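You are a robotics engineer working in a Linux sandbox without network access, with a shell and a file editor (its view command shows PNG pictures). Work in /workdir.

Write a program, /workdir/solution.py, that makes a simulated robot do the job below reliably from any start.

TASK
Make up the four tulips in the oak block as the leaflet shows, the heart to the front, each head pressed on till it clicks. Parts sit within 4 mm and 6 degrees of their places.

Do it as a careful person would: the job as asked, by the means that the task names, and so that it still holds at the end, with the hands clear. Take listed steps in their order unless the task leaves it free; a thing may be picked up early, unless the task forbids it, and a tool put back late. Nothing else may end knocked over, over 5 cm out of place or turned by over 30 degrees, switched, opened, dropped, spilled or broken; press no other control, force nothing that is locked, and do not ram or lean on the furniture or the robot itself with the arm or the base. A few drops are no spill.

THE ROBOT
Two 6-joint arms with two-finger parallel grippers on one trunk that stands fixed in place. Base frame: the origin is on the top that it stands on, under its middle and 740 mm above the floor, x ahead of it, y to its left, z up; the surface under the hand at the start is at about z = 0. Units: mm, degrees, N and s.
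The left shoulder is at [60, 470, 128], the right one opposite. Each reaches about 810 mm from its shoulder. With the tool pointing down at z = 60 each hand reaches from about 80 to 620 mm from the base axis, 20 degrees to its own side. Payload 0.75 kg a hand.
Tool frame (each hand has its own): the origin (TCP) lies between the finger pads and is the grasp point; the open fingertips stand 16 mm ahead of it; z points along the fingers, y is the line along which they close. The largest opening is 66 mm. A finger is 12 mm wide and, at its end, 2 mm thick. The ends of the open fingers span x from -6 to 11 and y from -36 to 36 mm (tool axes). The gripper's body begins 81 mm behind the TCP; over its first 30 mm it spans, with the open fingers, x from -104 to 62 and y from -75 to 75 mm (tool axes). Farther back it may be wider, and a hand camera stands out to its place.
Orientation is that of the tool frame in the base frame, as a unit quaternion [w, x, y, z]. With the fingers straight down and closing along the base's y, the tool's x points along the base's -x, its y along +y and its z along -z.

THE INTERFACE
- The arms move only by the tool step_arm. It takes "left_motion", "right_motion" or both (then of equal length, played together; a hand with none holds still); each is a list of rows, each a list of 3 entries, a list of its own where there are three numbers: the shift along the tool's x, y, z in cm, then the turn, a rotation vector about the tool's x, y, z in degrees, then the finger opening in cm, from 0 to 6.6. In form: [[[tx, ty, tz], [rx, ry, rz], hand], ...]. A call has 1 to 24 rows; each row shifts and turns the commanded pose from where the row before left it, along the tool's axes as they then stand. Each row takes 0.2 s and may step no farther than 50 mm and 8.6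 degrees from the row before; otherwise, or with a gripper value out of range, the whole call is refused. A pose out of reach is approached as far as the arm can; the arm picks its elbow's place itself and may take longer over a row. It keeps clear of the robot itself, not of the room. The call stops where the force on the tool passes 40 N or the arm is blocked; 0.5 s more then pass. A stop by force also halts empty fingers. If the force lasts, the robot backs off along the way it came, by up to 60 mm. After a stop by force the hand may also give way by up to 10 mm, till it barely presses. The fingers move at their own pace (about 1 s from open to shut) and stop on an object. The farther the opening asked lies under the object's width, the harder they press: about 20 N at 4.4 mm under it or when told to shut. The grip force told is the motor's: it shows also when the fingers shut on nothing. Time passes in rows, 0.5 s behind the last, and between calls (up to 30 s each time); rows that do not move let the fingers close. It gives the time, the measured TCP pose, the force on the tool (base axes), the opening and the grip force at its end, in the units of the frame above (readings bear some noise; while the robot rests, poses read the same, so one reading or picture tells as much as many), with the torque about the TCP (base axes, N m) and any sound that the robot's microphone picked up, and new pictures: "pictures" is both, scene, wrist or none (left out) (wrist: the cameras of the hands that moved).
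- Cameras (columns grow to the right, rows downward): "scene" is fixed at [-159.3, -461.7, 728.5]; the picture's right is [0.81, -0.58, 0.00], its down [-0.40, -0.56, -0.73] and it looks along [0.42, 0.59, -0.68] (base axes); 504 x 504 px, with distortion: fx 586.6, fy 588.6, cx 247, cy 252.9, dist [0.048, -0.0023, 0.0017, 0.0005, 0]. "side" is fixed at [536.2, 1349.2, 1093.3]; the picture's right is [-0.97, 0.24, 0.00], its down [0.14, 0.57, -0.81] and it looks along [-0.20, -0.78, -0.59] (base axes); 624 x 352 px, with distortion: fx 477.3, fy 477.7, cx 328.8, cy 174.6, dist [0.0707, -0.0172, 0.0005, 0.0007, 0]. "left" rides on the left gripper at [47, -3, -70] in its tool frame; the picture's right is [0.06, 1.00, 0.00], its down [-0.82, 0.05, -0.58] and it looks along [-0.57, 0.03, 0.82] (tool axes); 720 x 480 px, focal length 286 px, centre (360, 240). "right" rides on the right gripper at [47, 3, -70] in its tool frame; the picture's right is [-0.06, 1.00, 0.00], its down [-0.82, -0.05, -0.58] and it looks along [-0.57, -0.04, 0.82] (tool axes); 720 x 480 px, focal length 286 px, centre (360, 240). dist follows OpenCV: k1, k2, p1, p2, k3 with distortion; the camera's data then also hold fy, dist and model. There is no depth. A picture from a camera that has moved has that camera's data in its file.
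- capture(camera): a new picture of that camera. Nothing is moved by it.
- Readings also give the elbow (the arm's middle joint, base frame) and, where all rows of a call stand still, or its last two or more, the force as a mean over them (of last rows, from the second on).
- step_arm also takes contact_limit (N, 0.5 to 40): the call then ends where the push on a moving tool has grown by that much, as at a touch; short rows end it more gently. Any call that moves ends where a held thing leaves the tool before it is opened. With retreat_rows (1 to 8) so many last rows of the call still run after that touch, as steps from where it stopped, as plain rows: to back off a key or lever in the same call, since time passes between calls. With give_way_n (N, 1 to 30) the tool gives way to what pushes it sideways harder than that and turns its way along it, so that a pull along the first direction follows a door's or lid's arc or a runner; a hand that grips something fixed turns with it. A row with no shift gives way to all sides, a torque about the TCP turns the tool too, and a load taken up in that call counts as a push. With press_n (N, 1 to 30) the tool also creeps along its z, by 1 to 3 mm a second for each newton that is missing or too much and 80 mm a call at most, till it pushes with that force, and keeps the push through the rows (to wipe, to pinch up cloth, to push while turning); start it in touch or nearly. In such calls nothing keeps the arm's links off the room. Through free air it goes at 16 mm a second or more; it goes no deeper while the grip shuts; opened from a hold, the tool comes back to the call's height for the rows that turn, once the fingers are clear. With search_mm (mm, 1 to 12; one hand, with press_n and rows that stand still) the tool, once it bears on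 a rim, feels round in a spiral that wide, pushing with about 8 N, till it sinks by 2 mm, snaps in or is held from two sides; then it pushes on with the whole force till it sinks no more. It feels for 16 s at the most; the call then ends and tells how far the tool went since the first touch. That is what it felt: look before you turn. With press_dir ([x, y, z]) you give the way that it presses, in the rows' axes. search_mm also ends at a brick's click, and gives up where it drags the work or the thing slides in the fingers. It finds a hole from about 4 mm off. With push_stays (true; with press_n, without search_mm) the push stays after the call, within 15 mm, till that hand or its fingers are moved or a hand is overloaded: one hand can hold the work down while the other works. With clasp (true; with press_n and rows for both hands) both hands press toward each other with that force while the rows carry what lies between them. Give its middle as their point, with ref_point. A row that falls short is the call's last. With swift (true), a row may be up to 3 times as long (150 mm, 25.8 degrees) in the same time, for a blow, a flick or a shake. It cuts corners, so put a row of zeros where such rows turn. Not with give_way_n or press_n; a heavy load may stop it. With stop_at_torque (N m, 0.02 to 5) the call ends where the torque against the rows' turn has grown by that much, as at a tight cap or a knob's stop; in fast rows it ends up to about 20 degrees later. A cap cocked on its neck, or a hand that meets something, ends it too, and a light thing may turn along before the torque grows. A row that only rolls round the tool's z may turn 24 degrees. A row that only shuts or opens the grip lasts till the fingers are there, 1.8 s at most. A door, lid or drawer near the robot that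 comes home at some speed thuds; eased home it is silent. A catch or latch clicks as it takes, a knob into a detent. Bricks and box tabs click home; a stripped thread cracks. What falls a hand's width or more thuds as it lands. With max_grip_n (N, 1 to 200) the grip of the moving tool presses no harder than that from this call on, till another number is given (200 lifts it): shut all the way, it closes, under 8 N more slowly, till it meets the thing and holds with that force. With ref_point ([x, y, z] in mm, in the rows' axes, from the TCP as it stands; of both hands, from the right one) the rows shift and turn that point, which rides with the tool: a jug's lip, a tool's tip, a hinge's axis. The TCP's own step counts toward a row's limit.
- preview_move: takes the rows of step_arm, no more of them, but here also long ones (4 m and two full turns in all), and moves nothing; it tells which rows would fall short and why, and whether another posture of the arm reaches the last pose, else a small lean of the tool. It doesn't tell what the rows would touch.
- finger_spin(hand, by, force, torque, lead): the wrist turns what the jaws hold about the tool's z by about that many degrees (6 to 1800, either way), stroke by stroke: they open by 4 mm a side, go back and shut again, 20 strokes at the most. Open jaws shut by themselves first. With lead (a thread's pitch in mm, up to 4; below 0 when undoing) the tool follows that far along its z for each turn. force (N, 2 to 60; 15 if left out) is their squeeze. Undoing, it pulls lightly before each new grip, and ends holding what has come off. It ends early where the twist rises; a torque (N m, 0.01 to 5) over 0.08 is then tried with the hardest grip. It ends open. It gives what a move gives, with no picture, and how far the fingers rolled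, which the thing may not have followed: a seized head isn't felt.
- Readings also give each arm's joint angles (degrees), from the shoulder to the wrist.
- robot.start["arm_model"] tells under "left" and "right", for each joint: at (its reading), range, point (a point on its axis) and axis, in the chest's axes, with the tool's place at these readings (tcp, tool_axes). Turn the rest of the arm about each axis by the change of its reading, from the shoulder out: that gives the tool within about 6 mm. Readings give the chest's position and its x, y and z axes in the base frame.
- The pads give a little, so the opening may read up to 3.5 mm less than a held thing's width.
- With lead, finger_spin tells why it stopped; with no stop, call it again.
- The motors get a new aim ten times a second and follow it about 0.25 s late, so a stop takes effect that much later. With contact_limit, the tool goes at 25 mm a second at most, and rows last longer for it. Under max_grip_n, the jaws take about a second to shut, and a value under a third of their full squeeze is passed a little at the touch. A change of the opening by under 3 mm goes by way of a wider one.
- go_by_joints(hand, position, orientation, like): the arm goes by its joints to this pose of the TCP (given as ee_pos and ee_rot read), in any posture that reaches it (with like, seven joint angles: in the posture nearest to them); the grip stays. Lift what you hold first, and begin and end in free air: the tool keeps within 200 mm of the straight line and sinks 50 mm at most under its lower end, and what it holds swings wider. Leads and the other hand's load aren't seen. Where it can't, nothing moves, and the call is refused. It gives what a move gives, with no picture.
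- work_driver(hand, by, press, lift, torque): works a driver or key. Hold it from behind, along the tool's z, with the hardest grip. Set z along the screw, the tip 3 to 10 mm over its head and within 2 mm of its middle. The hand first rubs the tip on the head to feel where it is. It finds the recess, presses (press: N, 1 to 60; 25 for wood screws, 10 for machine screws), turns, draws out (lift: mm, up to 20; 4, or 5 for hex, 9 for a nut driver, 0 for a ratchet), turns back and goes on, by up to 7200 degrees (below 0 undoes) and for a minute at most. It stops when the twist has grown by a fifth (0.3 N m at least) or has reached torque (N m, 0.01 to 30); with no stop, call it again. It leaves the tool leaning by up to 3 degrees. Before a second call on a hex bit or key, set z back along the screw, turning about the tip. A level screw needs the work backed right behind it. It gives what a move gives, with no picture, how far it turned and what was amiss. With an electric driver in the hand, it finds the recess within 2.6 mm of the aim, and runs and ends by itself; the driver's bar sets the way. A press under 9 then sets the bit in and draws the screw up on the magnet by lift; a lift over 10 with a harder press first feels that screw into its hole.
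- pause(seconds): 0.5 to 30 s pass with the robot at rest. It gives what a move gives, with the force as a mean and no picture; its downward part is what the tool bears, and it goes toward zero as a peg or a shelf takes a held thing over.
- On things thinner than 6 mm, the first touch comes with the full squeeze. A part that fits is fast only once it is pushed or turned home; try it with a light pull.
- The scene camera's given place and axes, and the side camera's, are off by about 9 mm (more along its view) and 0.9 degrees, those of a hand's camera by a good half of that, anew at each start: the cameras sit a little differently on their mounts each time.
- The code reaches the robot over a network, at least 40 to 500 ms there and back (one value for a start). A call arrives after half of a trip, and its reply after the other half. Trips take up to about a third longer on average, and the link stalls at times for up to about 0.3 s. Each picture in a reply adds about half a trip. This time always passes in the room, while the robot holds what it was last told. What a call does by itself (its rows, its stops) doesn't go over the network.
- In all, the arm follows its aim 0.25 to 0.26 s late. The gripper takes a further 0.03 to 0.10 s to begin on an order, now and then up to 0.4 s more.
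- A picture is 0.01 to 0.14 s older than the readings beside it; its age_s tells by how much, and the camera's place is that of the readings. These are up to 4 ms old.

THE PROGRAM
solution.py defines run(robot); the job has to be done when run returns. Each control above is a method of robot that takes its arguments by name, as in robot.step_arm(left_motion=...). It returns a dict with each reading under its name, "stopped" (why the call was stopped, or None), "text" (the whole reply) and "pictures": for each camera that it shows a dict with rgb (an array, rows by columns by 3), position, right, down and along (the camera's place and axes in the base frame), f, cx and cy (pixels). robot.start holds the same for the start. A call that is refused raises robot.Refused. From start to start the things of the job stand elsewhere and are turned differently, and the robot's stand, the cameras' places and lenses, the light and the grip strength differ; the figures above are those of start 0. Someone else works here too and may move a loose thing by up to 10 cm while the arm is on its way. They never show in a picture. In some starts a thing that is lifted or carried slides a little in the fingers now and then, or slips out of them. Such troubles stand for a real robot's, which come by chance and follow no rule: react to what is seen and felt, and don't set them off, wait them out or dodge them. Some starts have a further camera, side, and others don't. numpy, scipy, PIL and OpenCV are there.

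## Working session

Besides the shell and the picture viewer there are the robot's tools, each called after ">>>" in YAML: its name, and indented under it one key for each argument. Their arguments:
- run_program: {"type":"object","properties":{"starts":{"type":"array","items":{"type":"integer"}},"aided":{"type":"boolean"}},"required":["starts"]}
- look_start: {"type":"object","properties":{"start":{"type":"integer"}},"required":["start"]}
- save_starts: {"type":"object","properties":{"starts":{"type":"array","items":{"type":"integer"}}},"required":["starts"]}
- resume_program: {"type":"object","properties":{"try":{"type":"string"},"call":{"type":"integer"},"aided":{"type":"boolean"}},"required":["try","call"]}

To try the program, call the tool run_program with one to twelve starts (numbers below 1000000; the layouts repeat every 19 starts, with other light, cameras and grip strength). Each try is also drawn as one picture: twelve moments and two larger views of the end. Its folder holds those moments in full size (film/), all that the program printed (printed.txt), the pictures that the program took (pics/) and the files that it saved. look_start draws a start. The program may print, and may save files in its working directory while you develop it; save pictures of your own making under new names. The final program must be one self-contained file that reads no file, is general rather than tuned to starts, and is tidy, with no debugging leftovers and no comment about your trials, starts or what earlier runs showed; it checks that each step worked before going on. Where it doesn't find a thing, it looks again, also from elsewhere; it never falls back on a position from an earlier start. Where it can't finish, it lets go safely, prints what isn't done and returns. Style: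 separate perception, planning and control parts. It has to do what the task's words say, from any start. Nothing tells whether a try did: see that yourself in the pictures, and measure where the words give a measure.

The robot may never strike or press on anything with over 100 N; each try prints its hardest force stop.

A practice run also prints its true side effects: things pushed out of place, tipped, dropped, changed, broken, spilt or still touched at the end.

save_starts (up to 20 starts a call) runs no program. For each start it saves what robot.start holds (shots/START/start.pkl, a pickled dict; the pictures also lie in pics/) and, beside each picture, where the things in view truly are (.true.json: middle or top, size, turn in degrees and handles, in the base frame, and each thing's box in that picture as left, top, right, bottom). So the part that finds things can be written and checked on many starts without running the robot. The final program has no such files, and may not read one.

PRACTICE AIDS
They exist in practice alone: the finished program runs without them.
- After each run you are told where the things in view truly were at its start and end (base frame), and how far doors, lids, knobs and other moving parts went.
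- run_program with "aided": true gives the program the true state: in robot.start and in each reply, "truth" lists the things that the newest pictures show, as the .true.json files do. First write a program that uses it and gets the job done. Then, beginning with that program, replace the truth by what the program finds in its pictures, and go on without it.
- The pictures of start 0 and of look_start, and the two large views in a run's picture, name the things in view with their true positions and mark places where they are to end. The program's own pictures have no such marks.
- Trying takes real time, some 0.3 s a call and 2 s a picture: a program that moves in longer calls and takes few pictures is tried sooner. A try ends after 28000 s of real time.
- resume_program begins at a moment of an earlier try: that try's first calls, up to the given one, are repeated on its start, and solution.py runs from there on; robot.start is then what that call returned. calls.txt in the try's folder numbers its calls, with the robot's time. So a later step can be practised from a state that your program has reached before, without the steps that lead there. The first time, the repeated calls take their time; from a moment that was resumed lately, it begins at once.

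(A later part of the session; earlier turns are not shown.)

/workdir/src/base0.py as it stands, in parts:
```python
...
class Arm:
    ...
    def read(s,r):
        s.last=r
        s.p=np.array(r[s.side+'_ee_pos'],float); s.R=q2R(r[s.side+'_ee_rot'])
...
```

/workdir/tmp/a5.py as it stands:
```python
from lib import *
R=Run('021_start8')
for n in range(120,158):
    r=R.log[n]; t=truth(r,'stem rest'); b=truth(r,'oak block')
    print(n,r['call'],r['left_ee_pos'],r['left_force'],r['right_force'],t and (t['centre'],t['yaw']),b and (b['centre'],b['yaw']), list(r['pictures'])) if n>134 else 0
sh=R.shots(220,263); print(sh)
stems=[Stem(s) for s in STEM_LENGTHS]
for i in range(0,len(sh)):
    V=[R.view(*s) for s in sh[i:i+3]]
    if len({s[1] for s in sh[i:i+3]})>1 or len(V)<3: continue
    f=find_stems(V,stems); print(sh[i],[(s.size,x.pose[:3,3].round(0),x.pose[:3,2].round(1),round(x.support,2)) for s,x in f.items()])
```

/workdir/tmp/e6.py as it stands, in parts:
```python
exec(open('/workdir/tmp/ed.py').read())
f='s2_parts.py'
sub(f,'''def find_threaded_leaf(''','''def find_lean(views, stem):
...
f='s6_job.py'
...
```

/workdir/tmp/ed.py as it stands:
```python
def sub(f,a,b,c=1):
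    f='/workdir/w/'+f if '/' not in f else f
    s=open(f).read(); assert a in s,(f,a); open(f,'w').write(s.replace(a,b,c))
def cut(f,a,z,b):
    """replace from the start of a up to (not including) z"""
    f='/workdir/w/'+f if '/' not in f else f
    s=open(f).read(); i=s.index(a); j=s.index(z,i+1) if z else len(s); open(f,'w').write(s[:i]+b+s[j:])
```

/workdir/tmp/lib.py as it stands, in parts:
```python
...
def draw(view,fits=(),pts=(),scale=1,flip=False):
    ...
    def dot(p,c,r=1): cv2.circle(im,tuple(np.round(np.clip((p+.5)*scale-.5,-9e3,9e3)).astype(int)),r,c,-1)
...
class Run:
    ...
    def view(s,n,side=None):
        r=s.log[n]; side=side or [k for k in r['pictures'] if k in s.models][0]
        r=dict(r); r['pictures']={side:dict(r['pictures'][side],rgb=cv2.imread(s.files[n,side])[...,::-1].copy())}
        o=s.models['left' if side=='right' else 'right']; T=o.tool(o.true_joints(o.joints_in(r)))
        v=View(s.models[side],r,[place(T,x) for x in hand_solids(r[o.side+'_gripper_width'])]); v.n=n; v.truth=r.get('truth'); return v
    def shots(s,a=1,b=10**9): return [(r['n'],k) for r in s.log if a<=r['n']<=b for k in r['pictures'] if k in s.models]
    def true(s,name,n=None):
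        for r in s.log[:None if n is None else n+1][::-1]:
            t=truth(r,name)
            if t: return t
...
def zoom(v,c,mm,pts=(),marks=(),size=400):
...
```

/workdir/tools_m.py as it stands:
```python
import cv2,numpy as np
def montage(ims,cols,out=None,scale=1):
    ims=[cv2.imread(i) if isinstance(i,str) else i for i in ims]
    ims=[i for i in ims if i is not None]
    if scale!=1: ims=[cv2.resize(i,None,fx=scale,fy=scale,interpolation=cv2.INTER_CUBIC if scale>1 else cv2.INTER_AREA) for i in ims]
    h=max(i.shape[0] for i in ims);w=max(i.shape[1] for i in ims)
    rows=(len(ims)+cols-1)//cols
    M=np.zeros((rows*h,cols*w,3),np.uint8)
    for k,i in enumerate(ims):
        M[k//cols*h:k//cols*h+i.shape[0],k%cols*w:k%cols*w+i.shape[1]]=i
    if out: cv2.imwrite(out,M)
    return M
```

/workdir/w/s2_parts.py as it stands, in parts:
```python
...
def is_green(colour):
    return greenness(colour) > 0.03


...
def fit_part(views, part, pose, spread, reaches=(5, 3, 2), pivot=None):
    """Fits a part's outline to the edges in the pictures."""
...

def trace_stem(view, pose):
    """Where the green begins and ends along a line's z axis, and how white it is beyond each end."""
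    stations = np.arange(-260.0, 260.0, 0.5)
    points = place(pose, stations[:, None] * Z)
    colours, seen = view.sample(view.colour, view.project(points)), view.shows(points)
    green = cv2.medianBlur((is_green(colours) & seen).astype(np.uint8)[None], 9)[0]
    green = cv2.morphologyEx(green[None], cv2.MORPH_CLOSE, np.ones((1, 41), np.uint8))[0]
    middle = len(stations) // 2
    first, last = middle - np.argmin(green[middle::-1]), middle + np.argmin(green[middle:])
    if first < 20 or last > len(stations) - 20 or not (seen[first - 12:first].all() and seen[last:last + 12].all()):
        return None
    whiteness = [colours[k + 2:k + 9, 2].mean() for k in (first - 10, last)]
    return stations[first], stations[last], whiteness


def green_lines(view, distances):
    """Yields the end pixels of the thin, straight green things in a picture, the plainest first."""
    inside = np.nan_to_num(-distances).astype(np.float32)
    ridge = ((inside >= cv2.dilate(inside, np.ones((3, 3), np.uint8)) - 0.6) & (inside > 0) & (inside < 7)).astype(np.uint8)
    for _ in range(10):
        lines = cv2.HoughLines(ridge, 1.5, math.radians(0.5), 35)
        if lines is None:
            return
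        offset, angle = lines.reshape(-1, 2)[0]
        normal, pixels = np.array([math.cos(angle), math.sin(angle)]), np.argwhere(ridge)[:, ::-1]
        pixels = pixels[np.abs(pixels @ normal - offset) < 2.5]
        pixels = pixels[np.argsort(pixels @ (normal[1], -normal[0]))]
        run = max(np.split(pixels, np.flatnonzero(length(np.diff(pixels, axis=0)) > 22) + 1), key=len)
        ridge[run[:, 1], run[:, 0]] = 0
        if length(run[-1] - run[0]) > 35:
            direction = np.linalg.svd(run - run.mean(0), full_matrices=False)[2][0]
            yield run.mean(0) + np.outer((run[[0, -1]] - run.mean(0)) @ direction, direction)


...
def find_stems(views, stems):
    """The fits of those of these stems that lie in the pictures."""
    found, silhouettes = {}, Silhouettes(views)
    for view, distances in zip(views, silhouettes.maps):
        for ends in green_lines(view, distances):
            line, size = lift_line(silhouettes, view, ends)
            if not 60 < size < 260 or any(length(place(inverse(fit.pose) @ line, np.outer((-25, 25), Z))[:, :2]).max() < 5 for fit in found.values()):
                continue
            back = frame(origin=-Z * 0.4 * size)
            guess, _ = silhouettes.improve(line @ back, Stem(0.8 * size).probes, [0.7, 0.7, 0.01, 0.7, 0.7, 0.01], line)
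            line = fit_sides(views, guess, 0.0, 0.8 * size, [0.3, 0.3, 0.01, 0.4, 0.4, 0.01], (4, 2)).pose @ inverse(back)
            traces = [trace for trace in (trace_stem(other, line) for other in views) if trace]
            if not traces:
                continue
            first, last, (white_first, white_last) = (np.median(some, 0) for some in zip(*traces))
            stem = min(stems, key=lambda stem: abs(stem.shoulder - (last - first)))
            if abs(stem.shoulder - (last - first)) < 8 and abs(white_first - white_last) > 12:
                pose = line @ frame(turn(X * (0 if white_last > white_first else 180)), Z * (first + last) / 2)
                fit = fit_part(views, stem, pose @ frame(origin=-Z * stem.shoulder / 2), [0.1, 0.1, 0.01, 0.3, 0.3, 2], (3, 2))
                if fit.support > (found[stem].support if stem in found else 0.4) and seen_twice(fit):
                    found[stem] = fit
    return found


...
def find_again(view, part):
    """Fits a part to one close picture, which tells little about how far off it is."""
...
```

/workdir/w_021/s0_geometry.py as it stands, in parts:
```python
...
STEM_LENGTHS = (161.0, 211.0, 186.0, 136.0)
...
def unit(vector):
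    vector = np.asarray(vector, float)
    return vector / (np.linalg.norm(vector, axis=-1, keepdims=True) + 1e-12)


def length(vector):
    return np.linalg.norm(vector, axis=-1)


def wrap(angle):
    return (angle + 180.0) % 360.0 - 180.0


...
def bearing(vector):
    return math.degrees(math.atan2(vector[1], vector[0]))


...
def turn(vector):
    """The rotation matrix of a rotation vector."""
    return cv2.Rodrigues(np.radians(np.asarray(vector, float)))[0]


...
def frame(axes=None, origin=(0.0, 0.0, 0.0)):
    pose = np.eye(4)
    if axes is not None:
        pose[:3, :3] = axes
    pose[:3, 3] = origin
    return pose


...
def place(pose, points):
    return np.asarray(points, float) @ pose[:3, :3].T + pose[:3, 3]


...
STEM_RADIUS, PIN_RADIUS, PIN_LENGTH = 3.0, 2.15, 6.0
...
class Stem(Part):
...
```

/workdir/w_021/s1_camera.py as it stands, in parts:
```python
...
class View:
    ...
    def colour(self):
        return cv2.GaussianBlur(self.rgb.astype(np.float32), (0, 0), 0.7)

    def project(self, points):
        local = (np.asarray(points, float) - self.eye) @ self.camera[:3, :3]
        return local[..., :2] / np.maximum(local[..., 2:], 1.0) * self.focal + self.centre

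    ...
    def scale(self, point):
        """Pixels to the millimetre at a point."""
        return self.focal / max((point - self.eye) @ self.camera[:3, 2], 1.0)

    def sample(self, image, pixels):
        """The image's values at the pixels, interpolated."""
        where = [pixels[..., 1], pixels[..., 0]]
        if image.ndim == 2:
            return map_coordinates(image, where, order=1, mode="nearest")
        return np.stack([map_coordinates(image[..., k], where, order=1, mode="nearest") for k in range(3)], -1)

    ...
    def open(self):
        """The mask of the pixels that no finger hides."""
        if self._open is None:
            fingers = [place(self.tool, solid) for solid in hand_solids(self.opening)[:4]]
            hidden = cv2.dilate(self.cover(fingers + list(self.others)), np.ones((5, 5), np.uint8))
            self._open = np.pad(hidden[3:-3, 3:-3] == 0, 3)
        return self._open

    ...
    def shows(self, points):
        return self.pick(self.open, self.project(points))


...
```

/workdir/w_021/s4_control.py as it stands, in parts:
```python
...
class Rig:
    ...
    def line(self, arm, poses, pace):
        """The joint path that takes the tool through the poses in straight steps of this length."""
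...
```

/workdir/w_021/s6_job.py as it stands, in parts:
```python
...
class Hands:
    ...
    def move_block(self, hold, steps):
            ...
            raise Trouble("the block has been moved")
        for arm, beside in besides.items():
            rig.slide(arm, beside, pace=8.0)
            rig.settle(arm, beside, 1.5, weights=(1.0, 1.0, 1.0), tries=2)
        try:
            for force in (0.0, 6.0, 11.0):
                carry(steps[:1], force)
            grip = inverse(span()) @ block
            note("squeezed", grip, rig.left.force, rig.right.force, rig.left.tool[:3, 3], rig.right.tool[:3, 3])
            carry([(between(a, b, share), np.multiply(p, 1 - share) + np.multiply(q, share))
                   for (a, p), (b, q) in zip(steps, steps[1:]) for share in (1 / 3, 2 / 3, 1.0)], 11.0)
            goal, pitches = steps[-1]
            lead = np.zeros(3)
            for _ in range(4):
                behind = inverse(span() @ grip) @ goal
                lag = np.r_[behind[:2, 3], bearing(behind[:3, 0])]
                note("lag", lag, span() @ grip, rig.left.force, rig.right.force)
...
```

```bash
cd /workdir/tmp && timeout 500 python3 a5.py 2>&1 | cut -c1-230 | tail -42
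```

```text
135 step_arm [141.6, -78.5, 75.9] [-0.2, -5.9, 0.3] [4.3, 4.4, -0.2] ([258.0, 146.0, 12.0], -102.0) ([273.0, -43.0, 22.0], 13.0) []
136 step_arm [141.6, -78.5, 76.0] [0.4, -5.2, -0.7] [3.9, 5.6, -0.7] ([258.0, 146.0, 12.0], -102.0) ([273.0, -43.0, 22.0], 13.0) ['right', 'left']
137 step_arm [144.3, -79.4, 48.4] [-0.8, 3.3, -0.3] [3.1, 4.8, -1.2] ([258.0, 146.0, 12.0], -102.0) ([273.0, -43.0, 22.0], 13.0) []
138 step_arm [147.4, -77.7, 42.2] [-0.7, 4.5, -2.3] [3.2, 4.5, -0.4] ([258.0, 146.0, 12.0], -102.0) ([273.0, -43.0, 22.0], 13.0) []
139 step_arm [147.3, -77.9, 42.5] [-0.4, 4.1, -1.6] [-3.5, -5.5, -1.3] ([258.0, 146.0, 12.0], -102.0) ([273.0, -43.0, 22.0], 13.0) []
140 step_arm [147.2, -78.0, 42.7] [-0.9, 2.5, -1.4] [-4.1, -5.8, -1.0] ([258.0, 146.0, 12.0], -102.0) ([273.0, -43.0, 22.0], 13.0) []
141 step_arm [153.0, -76.3, 43.4] [-3.7, 20.3, -1.5] [12.3, 14.8, -1.5] ([258.0, 146.0, 12.0], -102.0) ([273.0, -43.0, 22.0], 13.0) []
142 step_arm [154.4, -76.1, 43.4] [-3.2, -20.6, 3.0] [13.9, 8.8, -4.5] ([258.0, 146.0, 12.0], -102.0) ([273.0, -43.0, 22.0], 13.0) []
143 step_arm [154.7, -75.9, 43.5] [-14.1, 16.2, -0.3] [28.1, 22.1, -0.6] ([258.0, 146.0, 12.0], -102.0) ([272.0, -43.0, 22.0], 13.0) []
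144 step_arm [250.5, 4.6, 45.4] [-23.5, 22.5, 2.1] [24.3, 11.3, 1.4] ([258.0, 146.0, 12.0], -102.0) ([359.0, -42.0, 22.0], -27.0) []
145 step_arm [370.2, 99.1, 45.3] [-9.1, 15.9, 0.6] [15.3, -7.8, 3.9] ([258.0, 158.0, 12.0], -94.0) ([382.0, -15.0, 22.0], -85.0) []
146 step_arm [373.1, 110.2, 45.7] [7.9, -4.0, 2.9] [-7.8, -31.6, 5.6] ([257.0, 164.0, 12.0], -91.0) ([383.0, -4.0, 22.0], -86.0) []
147 step_arm [373.8, 113.5, 45.7] [-2.5, 6.3, 2.2] [9.5, -17.9, 6.7] ([257.0, 166.0, 12.0], -90.0) ([382.0, -1.0, 22.0], -87.0) []
148 step_arm [374.5, 115.6, 45.8] [5.0, -1.2, 6.7] [15.2, -13.3, 9.3] ([257.0, 167.0, 12.0], -89.0) ([381.0, 1.0, 22.0], -88.0) []
149 step_arm [375.2, 117.2, 45.7] [-3.4, 8.9, 2.8] [11.6, -15.3, 5.0] ([257.0, 169.0, 12.0], -88.0) ([379.0, 2.0, 22.0], -89.0) []
150 step_arm [375.7, 121.1, 44.8] [2.8, -4.2, 2.2] [-7.9, -8.2, -1.6] ([257.0, 169.0, 12.0], -88.0) ([379.0, 2.0, 22.0], -89.0) []
151 step_arm [374.7, 120.6, 70.6] [5.0, -6.3, -0.5] [-6.8, -6.6, -0.6] ([257.0, 169.0, 12.0], -88.0) ([379.0, 2.0, 22.0], -89.0) []
152 step_arm [374.6, 120.8, 70.8] [4.0, -5.3, -1.5] [6.4, 6.5, 0.8] ([257.0, 169.0, 12.0], -88.0) ([379.0, 2.0, 22.0], -89.0) []
153 step_arm [297.3, 334.6, 252.9] [7.8, -5.5, 4.5] [4.2, 3.9, 0.8] ([257.0, 169.0, 12.0], -88.0) ([379.0, 2.0, 22.0], -89.0) []
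154 step_arm [264.9, 370.4, 267.1] [-1.1, -0.1, -1.2] [3.2, 3.4, -0.2] ([257.0, 169.0, 12.0], -88.0) ([379.0, 2.0, 22.0], -89.0) []
155 step_arm [264.9, 370.4, 267.2] [-0.4, -0.7, -1.7] [3.9, 6.0, 0.9] ([257.0, 169.0, 12.0], -88.0) ([379.0, 2.0, 22.0], -89.0) []
156 step_arm [264.8, 370.4, 267.3] [0.3, -0.6, -0.7] [6.0, 9.7, 6.6] ([257.0, 169.0, 12.0], -88.0) ([379.0, 2.0, 22.0], -89.0) []
157 step_arm [264.8, 370.4, 267.3] [-0.7, 0.1, -0.6] [5.3, 9.9, 6.9] ([257.0, 169.0, 12.0], -88.0) ([379.0, 2.0, 22.0], -89.0) ['right']
[(221, 'right'), (225, 'left'), (227, 'left'), (229, 'left'), (232, 'left'), (235, 'left'), (237, 'left'), (240, 'left'), (243, 'left'), (245, 'left'), (249, 'right'), (251, 'right'), (253, 'right'), (258, 'left'), (260, 'left'), 
(225, 'left') [(211.0, array([145., 190.,  20.]), array([ 1., -0.,  0.]), 0.91), (136.0, array([183., 150.,  21.]), array([ 1., -0.,  0.]), 0.9), (186.0, array([158., 231.,  21.]), array([ 1., -0.,  0.]), 0.87)]
(227, 'left') [(211.0, array([146., 191.,  21.]), array([ 1., -0.,  0.]), 0.91), (186.0, array([158., 231.,  21.]), array([ 1., -0.,  0.]), 0.87), (136.0, array([183., 150.,  21.]), array([ 1., -0., -0.]), 0.88)]
(229, 'left') [(186.0, array([158., 231.,  21.]), array([ 1., -0.,  0.]), 0.85), (211.0, array([146., 191.,  20.]), array([ 1., -0.,  0.]), 0.88)]
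(232, 'left') [(211.0, array([147., 191.,  21.]), array([ 1., -0., -0.]), 0.88), (186.0, array([158., 231.,  23.]), array([ 1., -0., -0.]), 0.9), (136.0, array([181., 150.,  20.]), array([ 1., -0.,  0.]), 0.88)]
(235, 'left') [(136.0, array([181., 150.,  25.]), array([ 1., -0., -0.]), 0.85)]
(237, 'left') [(161.0, array([168., 110.,  23.]), array([ 1., -0.,  0.]), 0.83)]
(240, 'left') [(136.0, array([169., 110.,  25.]), array([ 1., -0., -0.]), 0.81), (186.0, array([159., 229.,  24.]), array([ 1., -0.,  0.]), 0.87)]
(249, 'right') [(186.0, array([176., 203.,  37.]), array([ 1., -0., -0.]), 0.88), (161.0, array([318., 110.,  20.]), array([-1.,  0., -0.]), 0.83), (136.0, array([187., 139.,  29.]), array([ 1., -0.,  0.]), 0.85), (211.0, array([3
(258, 'left') [(136.0, array([179., 150.,  21.]), array([ 1., -0.,  0.]), 0.75), (161.0, array([169., 110.,  20.]), array([ 1., -0.,  0.]), 0.85), (186.0, array([145., 190.,  20.]), array([ 1., -0.,  0.]), 0.83)]
```

```bash
cd /workdir/tmp && cat > bf.py <<'E'
from lib import *
for d in sys.argv[1:]:
    R=Run(d)
    for i,n in enumerate(R.notes):
        if n[1]=='squeezed':
            k=n[0]; out=[]
            while k<len(R.log) and (k<n[0]+2 or abs(R.log[k]['left_ee_pos'][2]-R.log[n[0]]['left_ee_pos'][2])<15) and k<n[0]+14:
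                r=R.log[k]; ax=unit(np.subtract(r['left_ee_pos'],r['right_ee_pos']))
                out.append('%d/%d(%d/%d,%.0f)%s'%(length(r['left_force']),length(r['right_force']),np.dot(r['left_force'],ax),np.dot(r['right_force'],-ax),length(np.subtract(r['left_ee_pos'],r['right_ee_pos'])),'STOP' if r['stopped'] else '')); k+=1
            lag=[m[2].round(0).tolist() for m in R.notes[i:i+12] if m[1]=='lag'][:1]
            print(d,n[0],' '.join(out),lag)
E
python3 bf.py 020_start0 020_start20 020_start22 020_start25 020_start26 020_start27 020_start32 020_start35 021_start10 021_start7 021_start8 | cut -c1-220
```

```text
021_start10 105 14/31(12/30,236) 15/32(8/30,234) 16/15(16/14,235) 15/20(13/19,234) 7/14(-5/-12,246) [[2.0, -0.0, 3.0]]
021_start10 129 27/7(25/-3,234) 12/15(2/-2,233) 9/12(5/6,233) 10/17(6/17,233) 8/15(3/12,233) 2/4(-1/-4,247) [[-5.0, -10.0, -2.0]]
021_start10 257 23/8(21/1,234) 12/13(7/0,231) 11/14(7/7,231) 12/16(4/14,231) 12/19(5/15,232) 11/24(11/23,232) 2/10(-1/-10,246) [[-3.0, -11.0, -2.0]]
021_start10 316 17/5(17/4,234) 28/34(24/32,233) 20/19(18/19,234) 6/13(-5/-12,245) [[1.0, 5.0, 0.0]]
021_start10 372 16/9(14/2,234) 9/14(-5/-11,235)STOP 7/14(-3/-11,236) []
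021_start10 394 27/14(23/10,233) 29/11(29/-3,233) 18/10(18/6,233) 17/13(17/6,233) 19/14(18/5,233) 5/7(-5/-6,241) [[3.0, -9.0, -1.0]]
021_start10 453 16/21(15/20,234) 27/36(23/33,233) 28/13(22/-7,232) 5/6(3/-4,233)STOP 5/6(3/-4,233) []
021_start10 480 12/13(12/-5,234) 15/21(1/-8,230) 12/32(-2/32,229) 13/18(5/-5,230) 15/17(1/6,229) 14/30(4/29,230) 10/33(0/33,230) 12/30(3/29,230) 3/1(0/0,245) [[-4.0, -16.0, -4.0]]
021_start10 507 9/11(8/11,234) 27/35(22/32,234) 25/33(22/30,234) 6/4(-3/1,248) [[1.0, 2.0, 1.0]]
021_start7 101 31/16(29/9,241) 34/25(33/12,236) 33/22(32/6,236) 33/9(32/8,236) 14/10(-12/1,252) [[-7.0, -4.0, -2.0]]
021_start7 128 12/17(5/12,243) 33/20(32/11,236) 22/24(22/12,235) 14/21(11/12,235) 9/20(-8/-4,248) [[-9.0, -5.0, -1.0]]
021_start7 152 13/17(10/10,239) 31/16(30/4,237) 35/14(31/6,236) 23/17(21/15,236) 22/22(19/21,235) 4/6(-3/-5,242) [[-2.0, -4.0, -5.0]]
021_start8 143 21/35(9/32,241) 32/26(30/17,234) 18/17(16/9,230) 9/33(-4/30,230) 7/21(6/18,231) 8/22(-1/14,231) 9/19(9/15,231) 5/11(-4/7,239) [[-8.0, -4.0, -4.0]]
```

```bash
cd /workdir/tmp && cat > e1.py <<'E'
from lib import *
def pin_contrast(view, end):
    sideways = unit(np.cross(end[:3, 2], end[:3, 3] - view.eye))
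    points = place(end, np.outer(np.arange(1.5, 5.1, 0.5), Z))
    pin, one, other = (view.sample(view.colour[..., 2], view.project(points + sideways * k)).mean() for k in (0.0, -5.5, 5.5))
    return pin - max(one, other), pin-(one+other)/2, pin
ims=[]; rows=[]
for d in sys.argv[1:]:
    R=Run(d); P=[n for n in R.notes if n[1]=='parts']
    if not P: continue
    n0=P[0][0]; parts=dict(P[0][2])
    sh=[s for s in R.shots(R.ncal+1,n0) if s[1]=='left']
    if d=='021_start8': pass
    for s in sh:
        v=R.view(*s)
        for size in STEM_LENGTHS:
            st=Stem(size); T=parts[st.name]
            if T is None: continue
            T=find_again(v,type('P',(),dict(pose=T,probes=st.probes[len(st.probes)//2:].tolist() and st.probes,colour='green',solids=st.solids))).pose
            a=T@frame(origin=Z*st.shoulder); b=T@frame(turn(X*180))
            if not v.shows(np.array([a[:3,3],b[:3,3]])).all(): continue
            rows.append((*pin_contrast(v,a),*pin_contrast(v,b),v.scale(a[:3,3])))
            if rows[-1][0]<12 or rows[-1][3]>6: print(d,s,size,np.array(rows[-1])); ims+=[zoom(v,a[:3,3],18,size=150),zoom(v,b[:3,3],18,size=150)]
rows=np.array(rows); print(len(rows)); print(np.percentile(rows,[0,5,25,50,75,95,100],axis=0))
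ims=ims[:60]; ims+=[ims[0]*0]*(-len(ims)%10); cv2.imwrite('o.png',np.vstack([np.hstack(ims[i:i+10]) for i in range(0,len(ims),10)]))
E
timeout 550 python3 e1.py 020_start0 020_start20 020_start22 020_start23 020_start25 020_start26 020_start27 020_start28 020_start31 020_start32 020_start35 020_start5 021_start10 021_start2 021_start7 021_start8 | tail -45
```

```text
020_start20 (51, 'left') 161.0 [  2.27   5.12 105.86  -0.66   0.32  78.06   0.63]
020_start23 (84, 'left') 161.0 [  6.21  11.18 179.69 -10.21  -4.49  39.33   0.61]
020_start23 (84, 'left') 211.0 [ -8.74  -7.   145.85  -4.63  -2.51  55.09   0.58]
020_start23 (84, 'left') 186.0 [-18.8  -13.03 119.05 -13.65  -8.96  48.84   0.59]
020_start26 (52, 'left') 186.0 [-1.82  4.89 36.11 -6.28 -3.75 79.11  1.08]
020_start26 (56, 'left') 161.0 [-5.49  4.31 30.85 -4.3  -2.72 73.51  1.44]
020_start26 (56, 'left') 186.0 [-5.79  0.87 38.05 -5.55 -4.14 84.91  1.27]
020_start26 (58, 'left') 161.0 [ 0.74  4.58 47.78 -5.08 -4.83 54.44  0.99]
020_start26 (66, 'left') 161.0 [-3.03  1.38 31.93 -3.17 -0.14 73.61  1.33]
020_start26 (66, 'left') 186.0 [-6.92 -2.05 34.33 -5.97 -4.49 82.61  1.18]
020_start26 (70, 'left') 161.0 [ 9.21 13.01 54.61 -3.14 -2.23 59.89  1.02]
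020_start26 (72, 'left') 161.0 [-0.84  4.02 33.34 -5.95 -3.21 67.57  0.94]
020_start26 (72, 'left') 186.0 [-5.62  0.35 36.54 -4.34 -3.53 79.48  0.86]
020_start26 (74, 'left') 161.0 [-5.41  0.2  36.61 -6.24 -5.27 48.45  0.77]
020_start26 (74, 'left') 186.0 [11.89 15.43 43.37 -1.77 -0.58 71.54  0.78]
020_start26 (76, 'left') 161.0 [-2.97  1.35 31.32 -9.36 -7.29 67.83  1.3 ]
020_start26 (76, 'left') 186.0 [-7.07 -0.71 35.44  4.04  5.19 90.75  1.16]
020_start26 (78, 'left') 161.0 [-3.96  0.95 38.02 -2.37 -1.69 54.24  1.  ]
020_start26 (85, 'left') 186.0 [-130.55  -66.16   69.98   -7.27   -3.2    65.46    0.58]
020_start26 (85, 'left') 136.0 [-127.55  -62.4    50.28    0.68    1.46   41.54    0.58]
020_start26 (88, 'left') 161.0 [-0.43  3.29 36.85 -0.53  2.16 82.4   1.27]
020_start26 (88, 'left') 186.0 [-7.49 -1.73 38.51 -5.06 -3.08 91.8   1.14]
020_start26 (99, 'left') 186.0 [-13.69  -8.52  31.48  -8.47  -7.01  81.62   1.38]
020_start27 (56, 'left') 211.0 [  7.58  12.53 198.31  -6.44  -1.8  132.81   0.61]
020_start28 (53, 'left') 161.0 [  5.82   6.31 103.43  -1.94   0.28  62.29   0.68]
020_start32 (54, 'left') 161.0 [ -5.38  -1.69 142.61   0.92   1.24  85.03   0.59]
021_start7 (58, 'left') 161.0 [ -3.39   3.29 168.67  -5.     0.11  84.25   0.65]
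424
[[-130.55  -66.16   30.85  -15.54  -12.52   18.35    0.58]
 [   2.8     5.3    73.87   -9.01   -6.12   49.03    0.63]
 [  83.49   87.04  163.02   -5.25   -3.37   63.79    0.79]
 [ 112.2   114.15  182.4    -3.6    -1.87   74.22    0.97]
 [ 129.78  132.89  199.92   -1.96   -0.25   87.05    1.02]
 [ 152.7   153.94  220.54    0.31    2.3   110.29    1.27]
 [ 169.74  172.29  239.66    5.98   12.15  146.17    1.52]]
```

View /workdir/tmp/o.png

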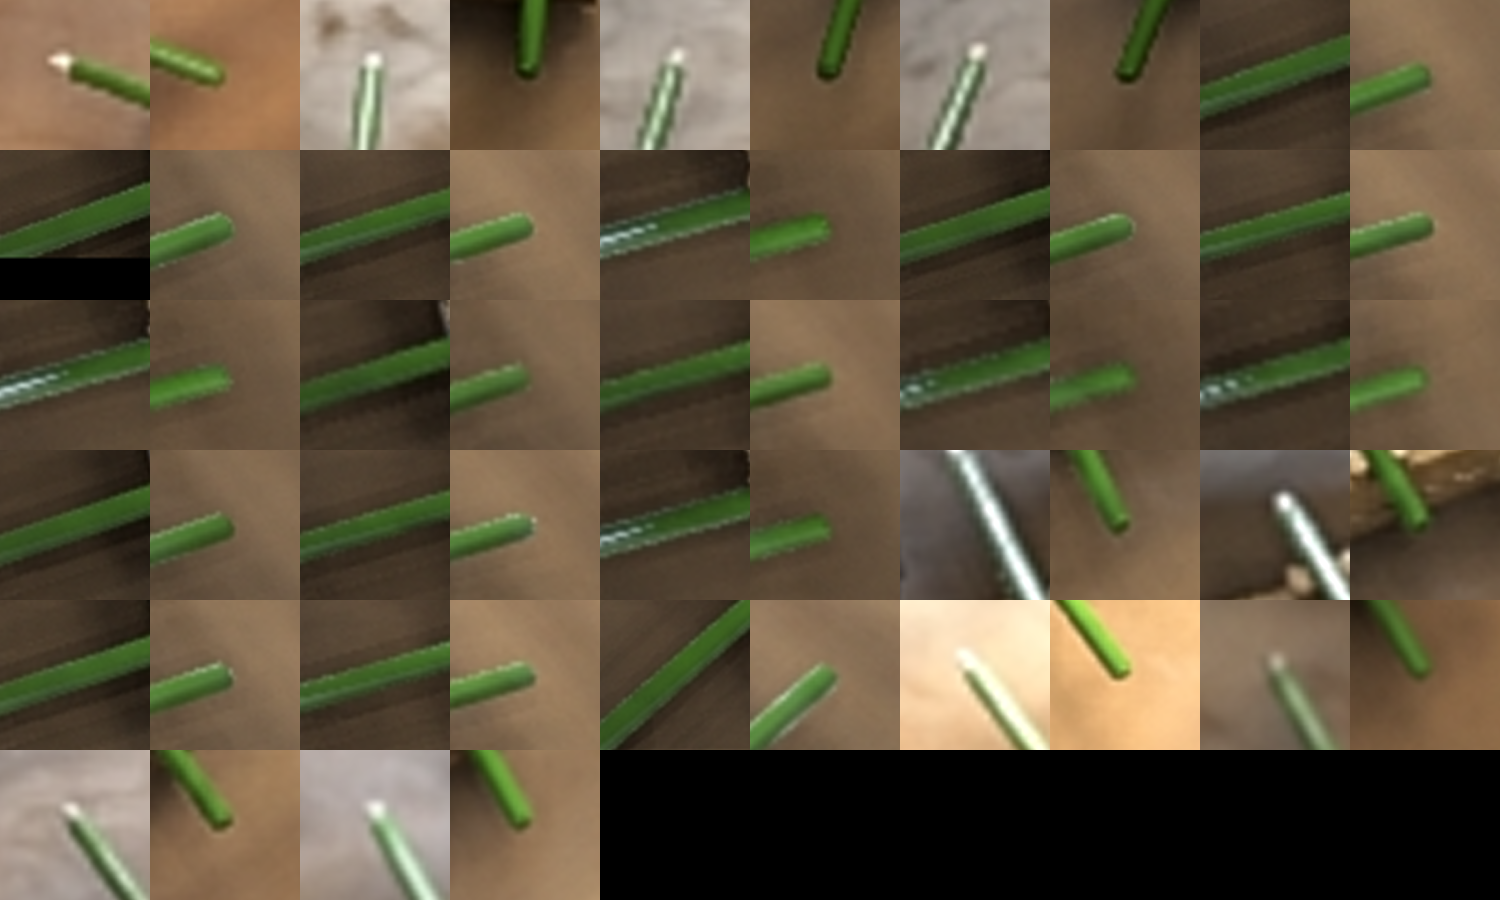

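```bash
cd /workdir && grep -E "parts|SETBACK|CHECK|CRASH" runs/020_start26/notes.txt | cut -c1-500 | head; ls runs/020_start26/pics | sed -n 20,60p | tr '\n' ' '
```

```text
118 t335 parts [[161 mm stem, T[255.6 394.4  21.8] z[ 0.99 -0.16 -0.01] x[ 0.02  0.16 -0.99]], [211 mm stem, None], [186 mm stem, T[235.4 357.4  20.4] z[ 0.99 -0.17  0.  ] x[0.03 0.16 0.99]], [136 mm stem, T[258.1 313.1  20.7] z[ 0.99 -0.17 -0.  ] x[0.03 0.16 0.99]], [leaf 1, T[ 448.5 -104.3   14. ] z[ 0.04 -0.01  1.  ] x[ 0.95 -0.31 -0.04]], [leaf 2, T[467.  -40.9  13.9] z[ 0.05 -0.02  1.  ] x[ 0.96 -0.28 -0.06]], [leaf 3, T[529.6 -60.   14.8] z[ 0.06 -0.01  1.  ] x[ 0.96 -0.28 -0.06]], [leaf 4
118 t335 CHECKPOINT survey
226 t653 CHECKPOINT drop
255 t728 CHECKPOINT drop
288 t816 CHECKPOINT drop
318 t895 CHECKPOINT drop
347 t974 CHECKPOINT drop
379 t1066 CHECKPOINT drop
019_right.png 022_right.json 022_right.png 025_right.json 025_right.png 028_right.json 028_right.png 030_right.json 030_right.png 038_left.json 038_left.png 044_left.json 044_left.png 048_left.json 048_left.png 052_left.json 052_left.png 055_left.json 055_left.png 059_left.json 059_left.png 063_left.json 063_left.png 067_left.json 067_left.png 070_left.json 070_left.png 073_left.json 073_left.png 075_left.json 075_left.png 078_left.json 078_left.png 080_left.json 080_left.png 083_left.json 083_left.png 085_left.json 085_left.png 088_left.json 088_left.png 
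```

```bash
cd /workdir && cat tmp/ed.py && cat > tmp/p1.py <<'E'
exec(open('/workdir/tmp/ed.py').read())
cut('s2_parts.py','def trace_stem(view, pose):','def green_lines(','''def shows_pin(view, end):
    """Whether something white sticks out from this frame along its z, no longer than a pin is."""
    sideways = unit(np.cross(end[:3, 2], end[:3, 3] - view.eye))
    points = place(end, np.arange(17.0)[:, None] * Z)
    middle, *sides = (view.sample(view.colour[..., 2], view.project(points + sideways * k)) for k in (0.0, -5.5, 5.5))
    whiter = np.maximum(middle - np.maximum(*sides), 0.0)
    return whiter[1:6].mean() - whiter[11:].max() > 12.0


def trace_stem(view, line):
    """Where a stem's foot and shoulder are along a line's z axis; None unless its pin is seen."""
    stations = np.arange(-260.0, 260.0, 0.5)
    points = place(line, stations[:, None] * Z)
    colours, seen = view.sample(view.colour, view.project(points)), view.shows(points)
    green = cv2.medianBlur((is_green(colours) & seen).astype(np.uint8)[None], 9)[0]
    green = cv2.morphologyEx(green[None], cv2.MORPH_CLOSE, np.ones((1, 41), np.uint8))[0]
    middle = len(stations) // 2
    first, last = middle - np.argmin(green[middle::-1]), middle + np.argmin(green[middle:])
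    if first < 20 or last > len(stations) - 20 or not (seen[first - 12:first].all() and seen[last:last + 12].all()):
        return None
    pins = [shows_pin(view, line @ frame(turn(X * flip), Z * stations[k])) for flip, k in ((180, first), (0, last))]
    return None if pins[0] == pins[1] else stations[[first, last] if pins[1] else [last, first]]


''')
cut('s2_parts.py','            traces = [trace for trace in (trace_stem','                fit = fit_part(views, stem, pose @ frame(origin=-Z * stem.shoulder / 2)','''            traces = np.array([trace for other in views if (trace := trace_stem(other, line)) is not None]).reshape(-1, 2)
            spans = traces[:, 1] - traces[:, 0]
            if abs(np.sign(spans).sum()) < max(len(spans), 1):
                continue
            # Where a foot is hidden, the stem looks shorter than it is.
            foot, shoulder = np.median(traces[np.abs(spans) > np.abs(spans).max() - 12], 0)
            stem = min(stems, key=lambda stem: abs(stem.shoulder - abs(shoulder - foot)))
            if abs(stem.shoulder - abs(shoulder - foot)) < 8:
                pose = line @ frame(turn(X * (0 if shoulder > foot else 180)), Z * (foot + shoulder) / 2)
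''')
E
python3 tmp/p1.py; cat > tmp/e2.py <<'E'
from lib import *
NAMES=dict(zip(STEM_LENGTHS,['short stem','longest stem','long stem','shortest stem']))
stems=[Stem(s) for s in STEM_LENGTHS]; tot=bad=0
for d in sys.argv[1:]:
    R=Run(d); P=[n for n in R.notes if n[1]=='parts']
    if not P: continue
    sh=[s for s in R.shots(R.ncal+1,P[0][0]) if s[1]=='left'][:9]
    groups=[sh[i:i+3] for i in range(0,len(sh),3)]
    if d=='021_start8': x=R.shots(225,263); groups+=[x[i:i+3] for i in range(0,len(x),3)]
    out=[]
    for g in groups:
        V=[R.view(*s) for s in g]; f=find_stems(V,stems); s=''
        for st,fit in f.items():
            t=R.true(NAMES[st.size],g[-1][0]); c=place(fit.pose,Z*st.size/2); e=length(c-t['centre']); dy=wrap(bearing(fit.pose[:3,2])-t['yaw'])
            tot+=1
            if e>14 or fit.pose[0,2]<0: bad+=1; s+=' BAD(%d %.0f %.0f)'%(st.size,e,dy)
        out.append('%d:%d%s'%(g[0][0],len(f),s))
    print(d,' | '.join(out))
print(tot,bad)
E
cd tmp; (timeout 560 python3 e2.py 020_start0 020_start20 020_start22 020_start23 020_start25 020_start26 020_start27 020_start28 > e2a.txt 2>&1 &  timeout 560 python3 e2.py 020_start31 020_start32 020_start35 020_start5 021_start10 021_start2 021_start7 021_start8 > e2b.txt 2>&1; wait; cat e2a.txt e2b.txt)
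```

```text
def sub(f,a,b,c=1):
    f='/workdir/w/'+f if '/' not in f else f
    s=open(f).read(); assert a in s,(f,a); open(f,'w').write(s.replace(a,b,c))
def cut(f,a,z,b):
    """replace from the start of a up to (not including) z"""
    f='/workdir/w/'+f if '/' not in f else f
    s=open(f).read(); i=s.index(a); j=s.index(z,i+1) if z else len(s); open(f,'w').write(s[:i]+b+s[j:])
020_start0 56:4 | 62:4
020_start20 49:4 | 55:4
020_start22 48:4 | 54:4
020_start23 50:4 | 56:3 | 62:4
020_start25 45:3 | 51:4
020_start26 52:3 | 58:2 | 64:4
020_start27 54:4 | 60:4
020_start28 51:4 | 57:4
67 0
020_start31 49:4 | 55:2 | 62:3
020_start32 52:4 | 58:4
020_start35 51:4 | 57:3
020_start5 48:4 BAD(186 18 92) | 54:4
021_start10 57:4 | 63:4
021_start2 51:4 | 57:4
021_start7 54:4 | 60:4
021_start8 52:4 | 58:4 | 225:4 | 232:4 | 240:4 | 249:3 BAD(186 35 90) | 258:2
81 2
```

```bash
cd /workdir/tmp && cat > e3.py <<'E'
from lib import *
import lib
stems=[Stem(s) for s in STEM_LENGTHS]; ims=[]
_ts,_sp=trace_stem,shows_pin
def ts(v,l):
    r=_ts(v,l); print('   trace',v.n,l[:3,3].round(0),None if r is None else r[1]-r[0]); return r
lib.trace_stem=ts
for d,a in (('020_start31',55),('020_start26',58),('020_start35',57)):
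    R=Run(d); g=R.shots(a,a+12)[:3]; V=[R.view(*s) for s in g]; print(d,g); f=find_stems(V,stems); print([(s.size,round(x.support,2)) for s,x in f.items()])
    ims.append(np.hstack([cv2.resize(draw(v,f.values()),None,fx=.8,fy=.8) for v in V]))
cv2.imwrite('o.png',np.vstack(ims))
E
python3 e3.py | awk '/trace/{printf "%s", $0; if(++k%3==0)print ""; next}{print}' | cut -c1-200
```

```text
020_start31 [(55, 'left'), (58, 'left'), (60, 'left')]
   trace 55 [170. 264.  38.] None   trace 58 [170. 264.  38.] None   trace 60 [170. 264.  38.] None
   trace 55 [179. 220.  20.] 132.0   trace 58 [179. 220.  20.] 132.0   trace 60 [179. 220.  20.] 132.5
   trace 55 [179. 307.  40.] None   trace 58 [179. 307.  40.] None   trace 60 [179. 307.  40.] None
   trace 55 [191. 181.  20.] 157.0   trace 58 [191. 181.  20.] 156.5   trace 60 [191. 181.  20.] 157.5
   trace 55 [499.  99.  28.] None   trace 58 [499.  99.  28.] None   trace 60 [499.  99.  28.] None
   trace 55 [185. 268.  36.] None   trace 58 [185. 268.  36.] None   trace 60 [185. 268.  36.] None
   trace 55 [191. 182.  22.] 155.0   trace 58 [191. 182.  22.] 157.0   trace 60 [191. 182.  22.] 157.0
   trace 55 [ 310. -581.  113.] None   trace 58 [ 310. -581.  113.] None   trace 60 [ 310. -581.  113.] None
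   trace 55 [177. 219.  20.] 132.0   trace 58 [177. 219.  20.] 132.0   trace 60 [177. 219.  20.] 131.5
   trace 55 [202. 269.  20.] None   trace 58 [202. 269.  20.] None   trace 60 [202. 269.  20.] None
[(136.0, 0.85), (161.0, 0.88)]
020_start26 [(58, 'left'), (60, 'left'), (62, 'left')]
   trace 58 [325. 261.  21.] None   trace 60 [325. 261.  21.] None   trace 62 [325. 261.  21.] 156.5
   trace 58 [346. 380.  21.] None   trace 60 [346. 380.  21.] None   trace 62 [346. 380.  21.] None
   trace 58 [339. 340.  20.] None   trace 60 [339. 340.  20.] None   trace 62 [339. 340.  20.] None
   trace 58 [332. 301.  20.] 128.5   trace 60 [332. 301.  20.] None   trace 62 [332. 301.  20.] None
   trace 58 [635. 244.   3.] None   trace 60 [635. 244.   3.] None   trace 62 [635. 244.   3.] None
   trace 58 [609. 220.   2.] None   trace 60 [609. 220.   2.] None   trace 62 [609. 220.   2.] None
   trace 58 [566. 309.  21.] None   trace 60 [566. 309.  21.] None   trace 62 [566. 309.  21.] None
   trace 58 [608. 264.   2.] None   trace 60 [608. 264.   2.] None   trace 62 [608. 264.   2.] None
   trace 58 [550. 322.  36.] None   trace 60 [550. 322.  36.] None   trace 62 [550. 322.  36.] None
   trace 58 [340. 340.  20.] None   trace 60 [340. 340.  20.] None   trace 62 [340. 340.  20.] None
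   trace 58 [352. 379.  21.] None   trace 60 [352. 379.  21.] None   trace 62 [352. 379.  21.] None
   trace 58 [522. -23.  76.] None   trace 60 [522. -23.  76.] None   trace 62 [522. -23.  76.] None
   trace 58 [467.   3. 115.] None   trace 60 [467.   3. 115.] None   trace 62 [467.   3. 115.] None
[(161.0, 0.85), (136.0, 0.84)]
020_start35 [(57, 'left'), (59, 'left'), (62, 'right')]
   trace 57 [276. 250.  20.] None   trace 59 [276. 250.  20.] 208.0   trace 62 [276. 250.  20.] 202.5
   trace 57 [323. 185.  20.] 157.0   trace 59 [323. 185.  20.] 157.5   trace 62 [323. 185.  20.] 155.0
   trace 57 [301. 218.  20.] 132.0   trace 59 [301. 218.  20.] 132.5   trace 62 [301. 218.  20.] 131.0
   trace 57 [250. 280.  20.] None   trace 59 [250. 280.  20.] None   trace 62 [250. 280.  20.] None
   trace 57 [563. -29.  20.] None   trace 59 [563. -29.  20.] None   trace 62 [563. -29.  20.] None
   trace 57 [252. 282.  20.] None   trace 59 [252. 282.  20.] None   trace 62 [252. 282.  20.] None
   trace 57 [577.   8.  21.] None   trace 59 [577.   8.  21.] None   trace 62 [577.   8.  21.] None
   trace 57 [246. 278.  20.] None   trace 59 [246. 278.  20.] None   trace 62 [246. 278.  20.] None
   trace 57 [ 302. -263.  116.] None   trace 59 [ 302. -263.  116.] None   trace 62 [ 302. -263.  116.] None
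   trace 57 [ 325. -264.   22.] None   trace 59 [ 325. -264.   22.] None   trace 62 [ 325. -264.   22.] None
[(211.0, 0.85), (161.0, 0.8), (136.0, 0.78)]
```

View /workdir/tmp/o.png

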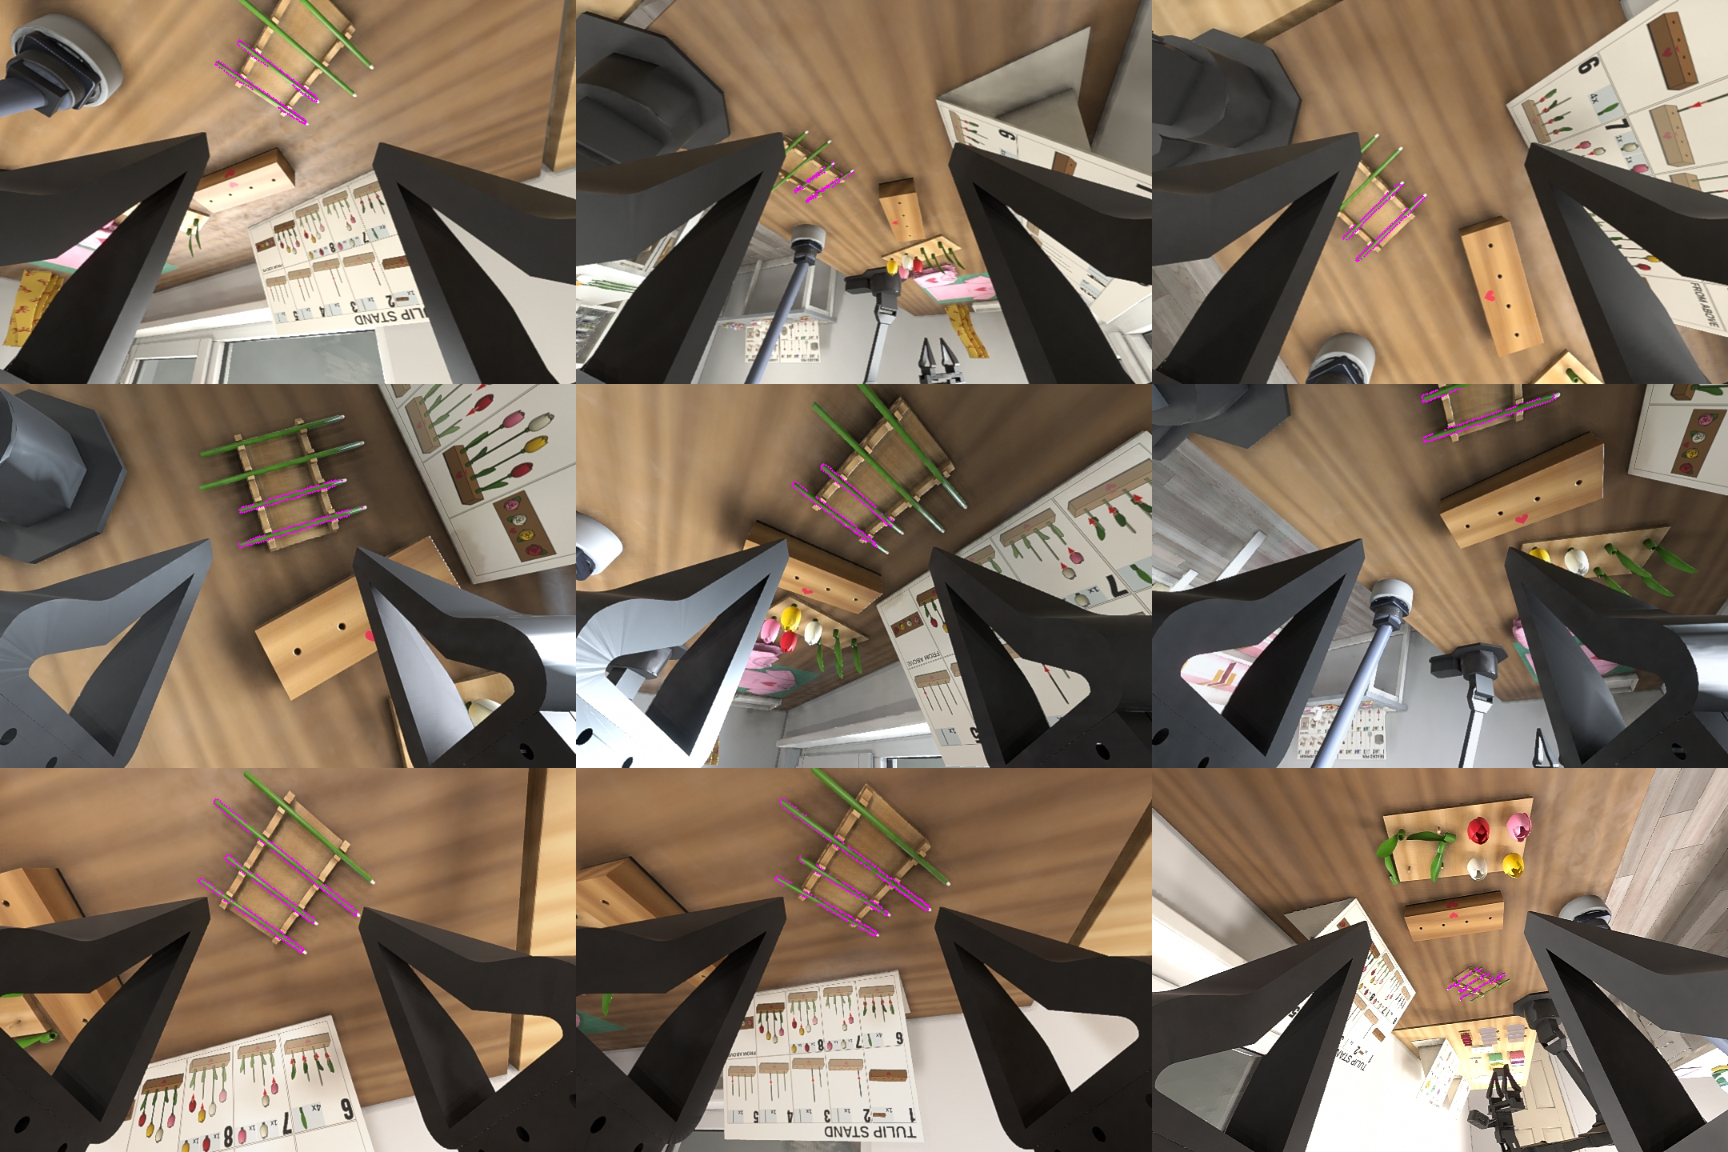

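```bash
cd /workdir && cat > tmp/p2.py <<'E'
exec(open('/workdir/tmp/ed.py').read())
cut('s2_parts.py','def shows_pin(view, end):','def green_lines(','''def trace_stem(view, line):
    """Where a stem's foot and shoulder are along a line's z axis; None unless one green and one white end are seen."""
    stations = np.arange(-260.0, 260.0, 0.5)
    points = place(line, stations[:, None] * Z)
    sideways = unit(np.cross(line[:3, 2], line[:3, 3] - view.eye))
    colours, *sides = (view.sample(view.colour, view.project(points + sideways * k)) for k in (0.0, -5.5, 5.5))
    # The pin and glints are whiter than what lies on both sides of them.
    green, white, seen = is_green(colours), colours[:, 2] - np.maximum(*sides)[:, 2] > 30.0, view.shows(points)
    stem = cv2.medianBlur(((green | white) & seen).astype(np.uint8)[None], 7)
    stem = cv2.morphologyEx(stem, cv2.MORPH_CLOSE, np.ones((1, 31), np.uint8))[0]
    middle = len(stations) // 2
    first, last = middle - np.argmin(stem[middle::-1]), middle + np.argmin(stem[middle:])
    if first < 20 or last > len(stations) - 20 or not (seen[first - 8:first].all() and seen[last:last + 8].all()):
        return None
    pins = [(white & ~green)[k:k + 8].mean() > 0.55 for k in (first + 1, last - 8)]
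    if pins[0] == pins[1]:
        return None
    return (stations[first], stations[last] - PIN_LENGTH) if pins[1] else (stations[last], stations[first] + PIN_LENGTH)


''')
sub('s2_parts.py',"for other in views if (trace := trace_stem(other, line)) is not None]","for other in views if (trace := trace_stem(other, line))]")
E
python3 tmp/p2.py; cd tmp;  (timeout 560 python3 e2.py 020_start0 020_start20 020_start22 020_start23 020_start25 020_start26 020_start27 020_start28 > e2a.txt 2>&1 &  timeout 560 python3 e2.py 020_start31 020_start32 020_start35 020_start5 021_start10 021_start2 021_start7 021_start8 > e2b.txt 2>&1; wait; cat e2a.txt e2b.txt); python3 e3.py | awk '/trace/{printf "%s", $0; if(++k%3==0)print ""; next}{print}' | grep -v "None.*None.*None" | cut -c1-200
```

```text
020_start0 56:4 | 62:4
020_start20 49:4 | 55:4
020_start22 48:4 | 54:4
020_start23 50:4 | 56:3 | 62:4
020_start25 45:3 | 51:4
020_start26 52:4 | 58:4 | 64:4
020_start27 54:4 | 60:4
020_start28 51:4 | 57:4
70 0
020_start31 49:3 | 55:2 | 62:3
020_start32 52:4 | 58:4
020_start35 51:4 | 57:3
020_start5 48:4 BAD(186 18 92) | 54:4
021_start10 57:4 | 63:4
021_start2 51:4 | 57:4
021_start7 54:4 | 60:4
021_start8 52:4 | 58:4 | 225:3 | 232:4 | 240:4 | 249:1 | 258:3
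78 1Traceback (most recent call last):
  File "/workdir/tmp/e3.py", line 4, in <module>
    _ts,_sp=trace_stem,shows_pin
                       ^^^^^^^^^
NameError: name 'shows_pin' is not defined
```

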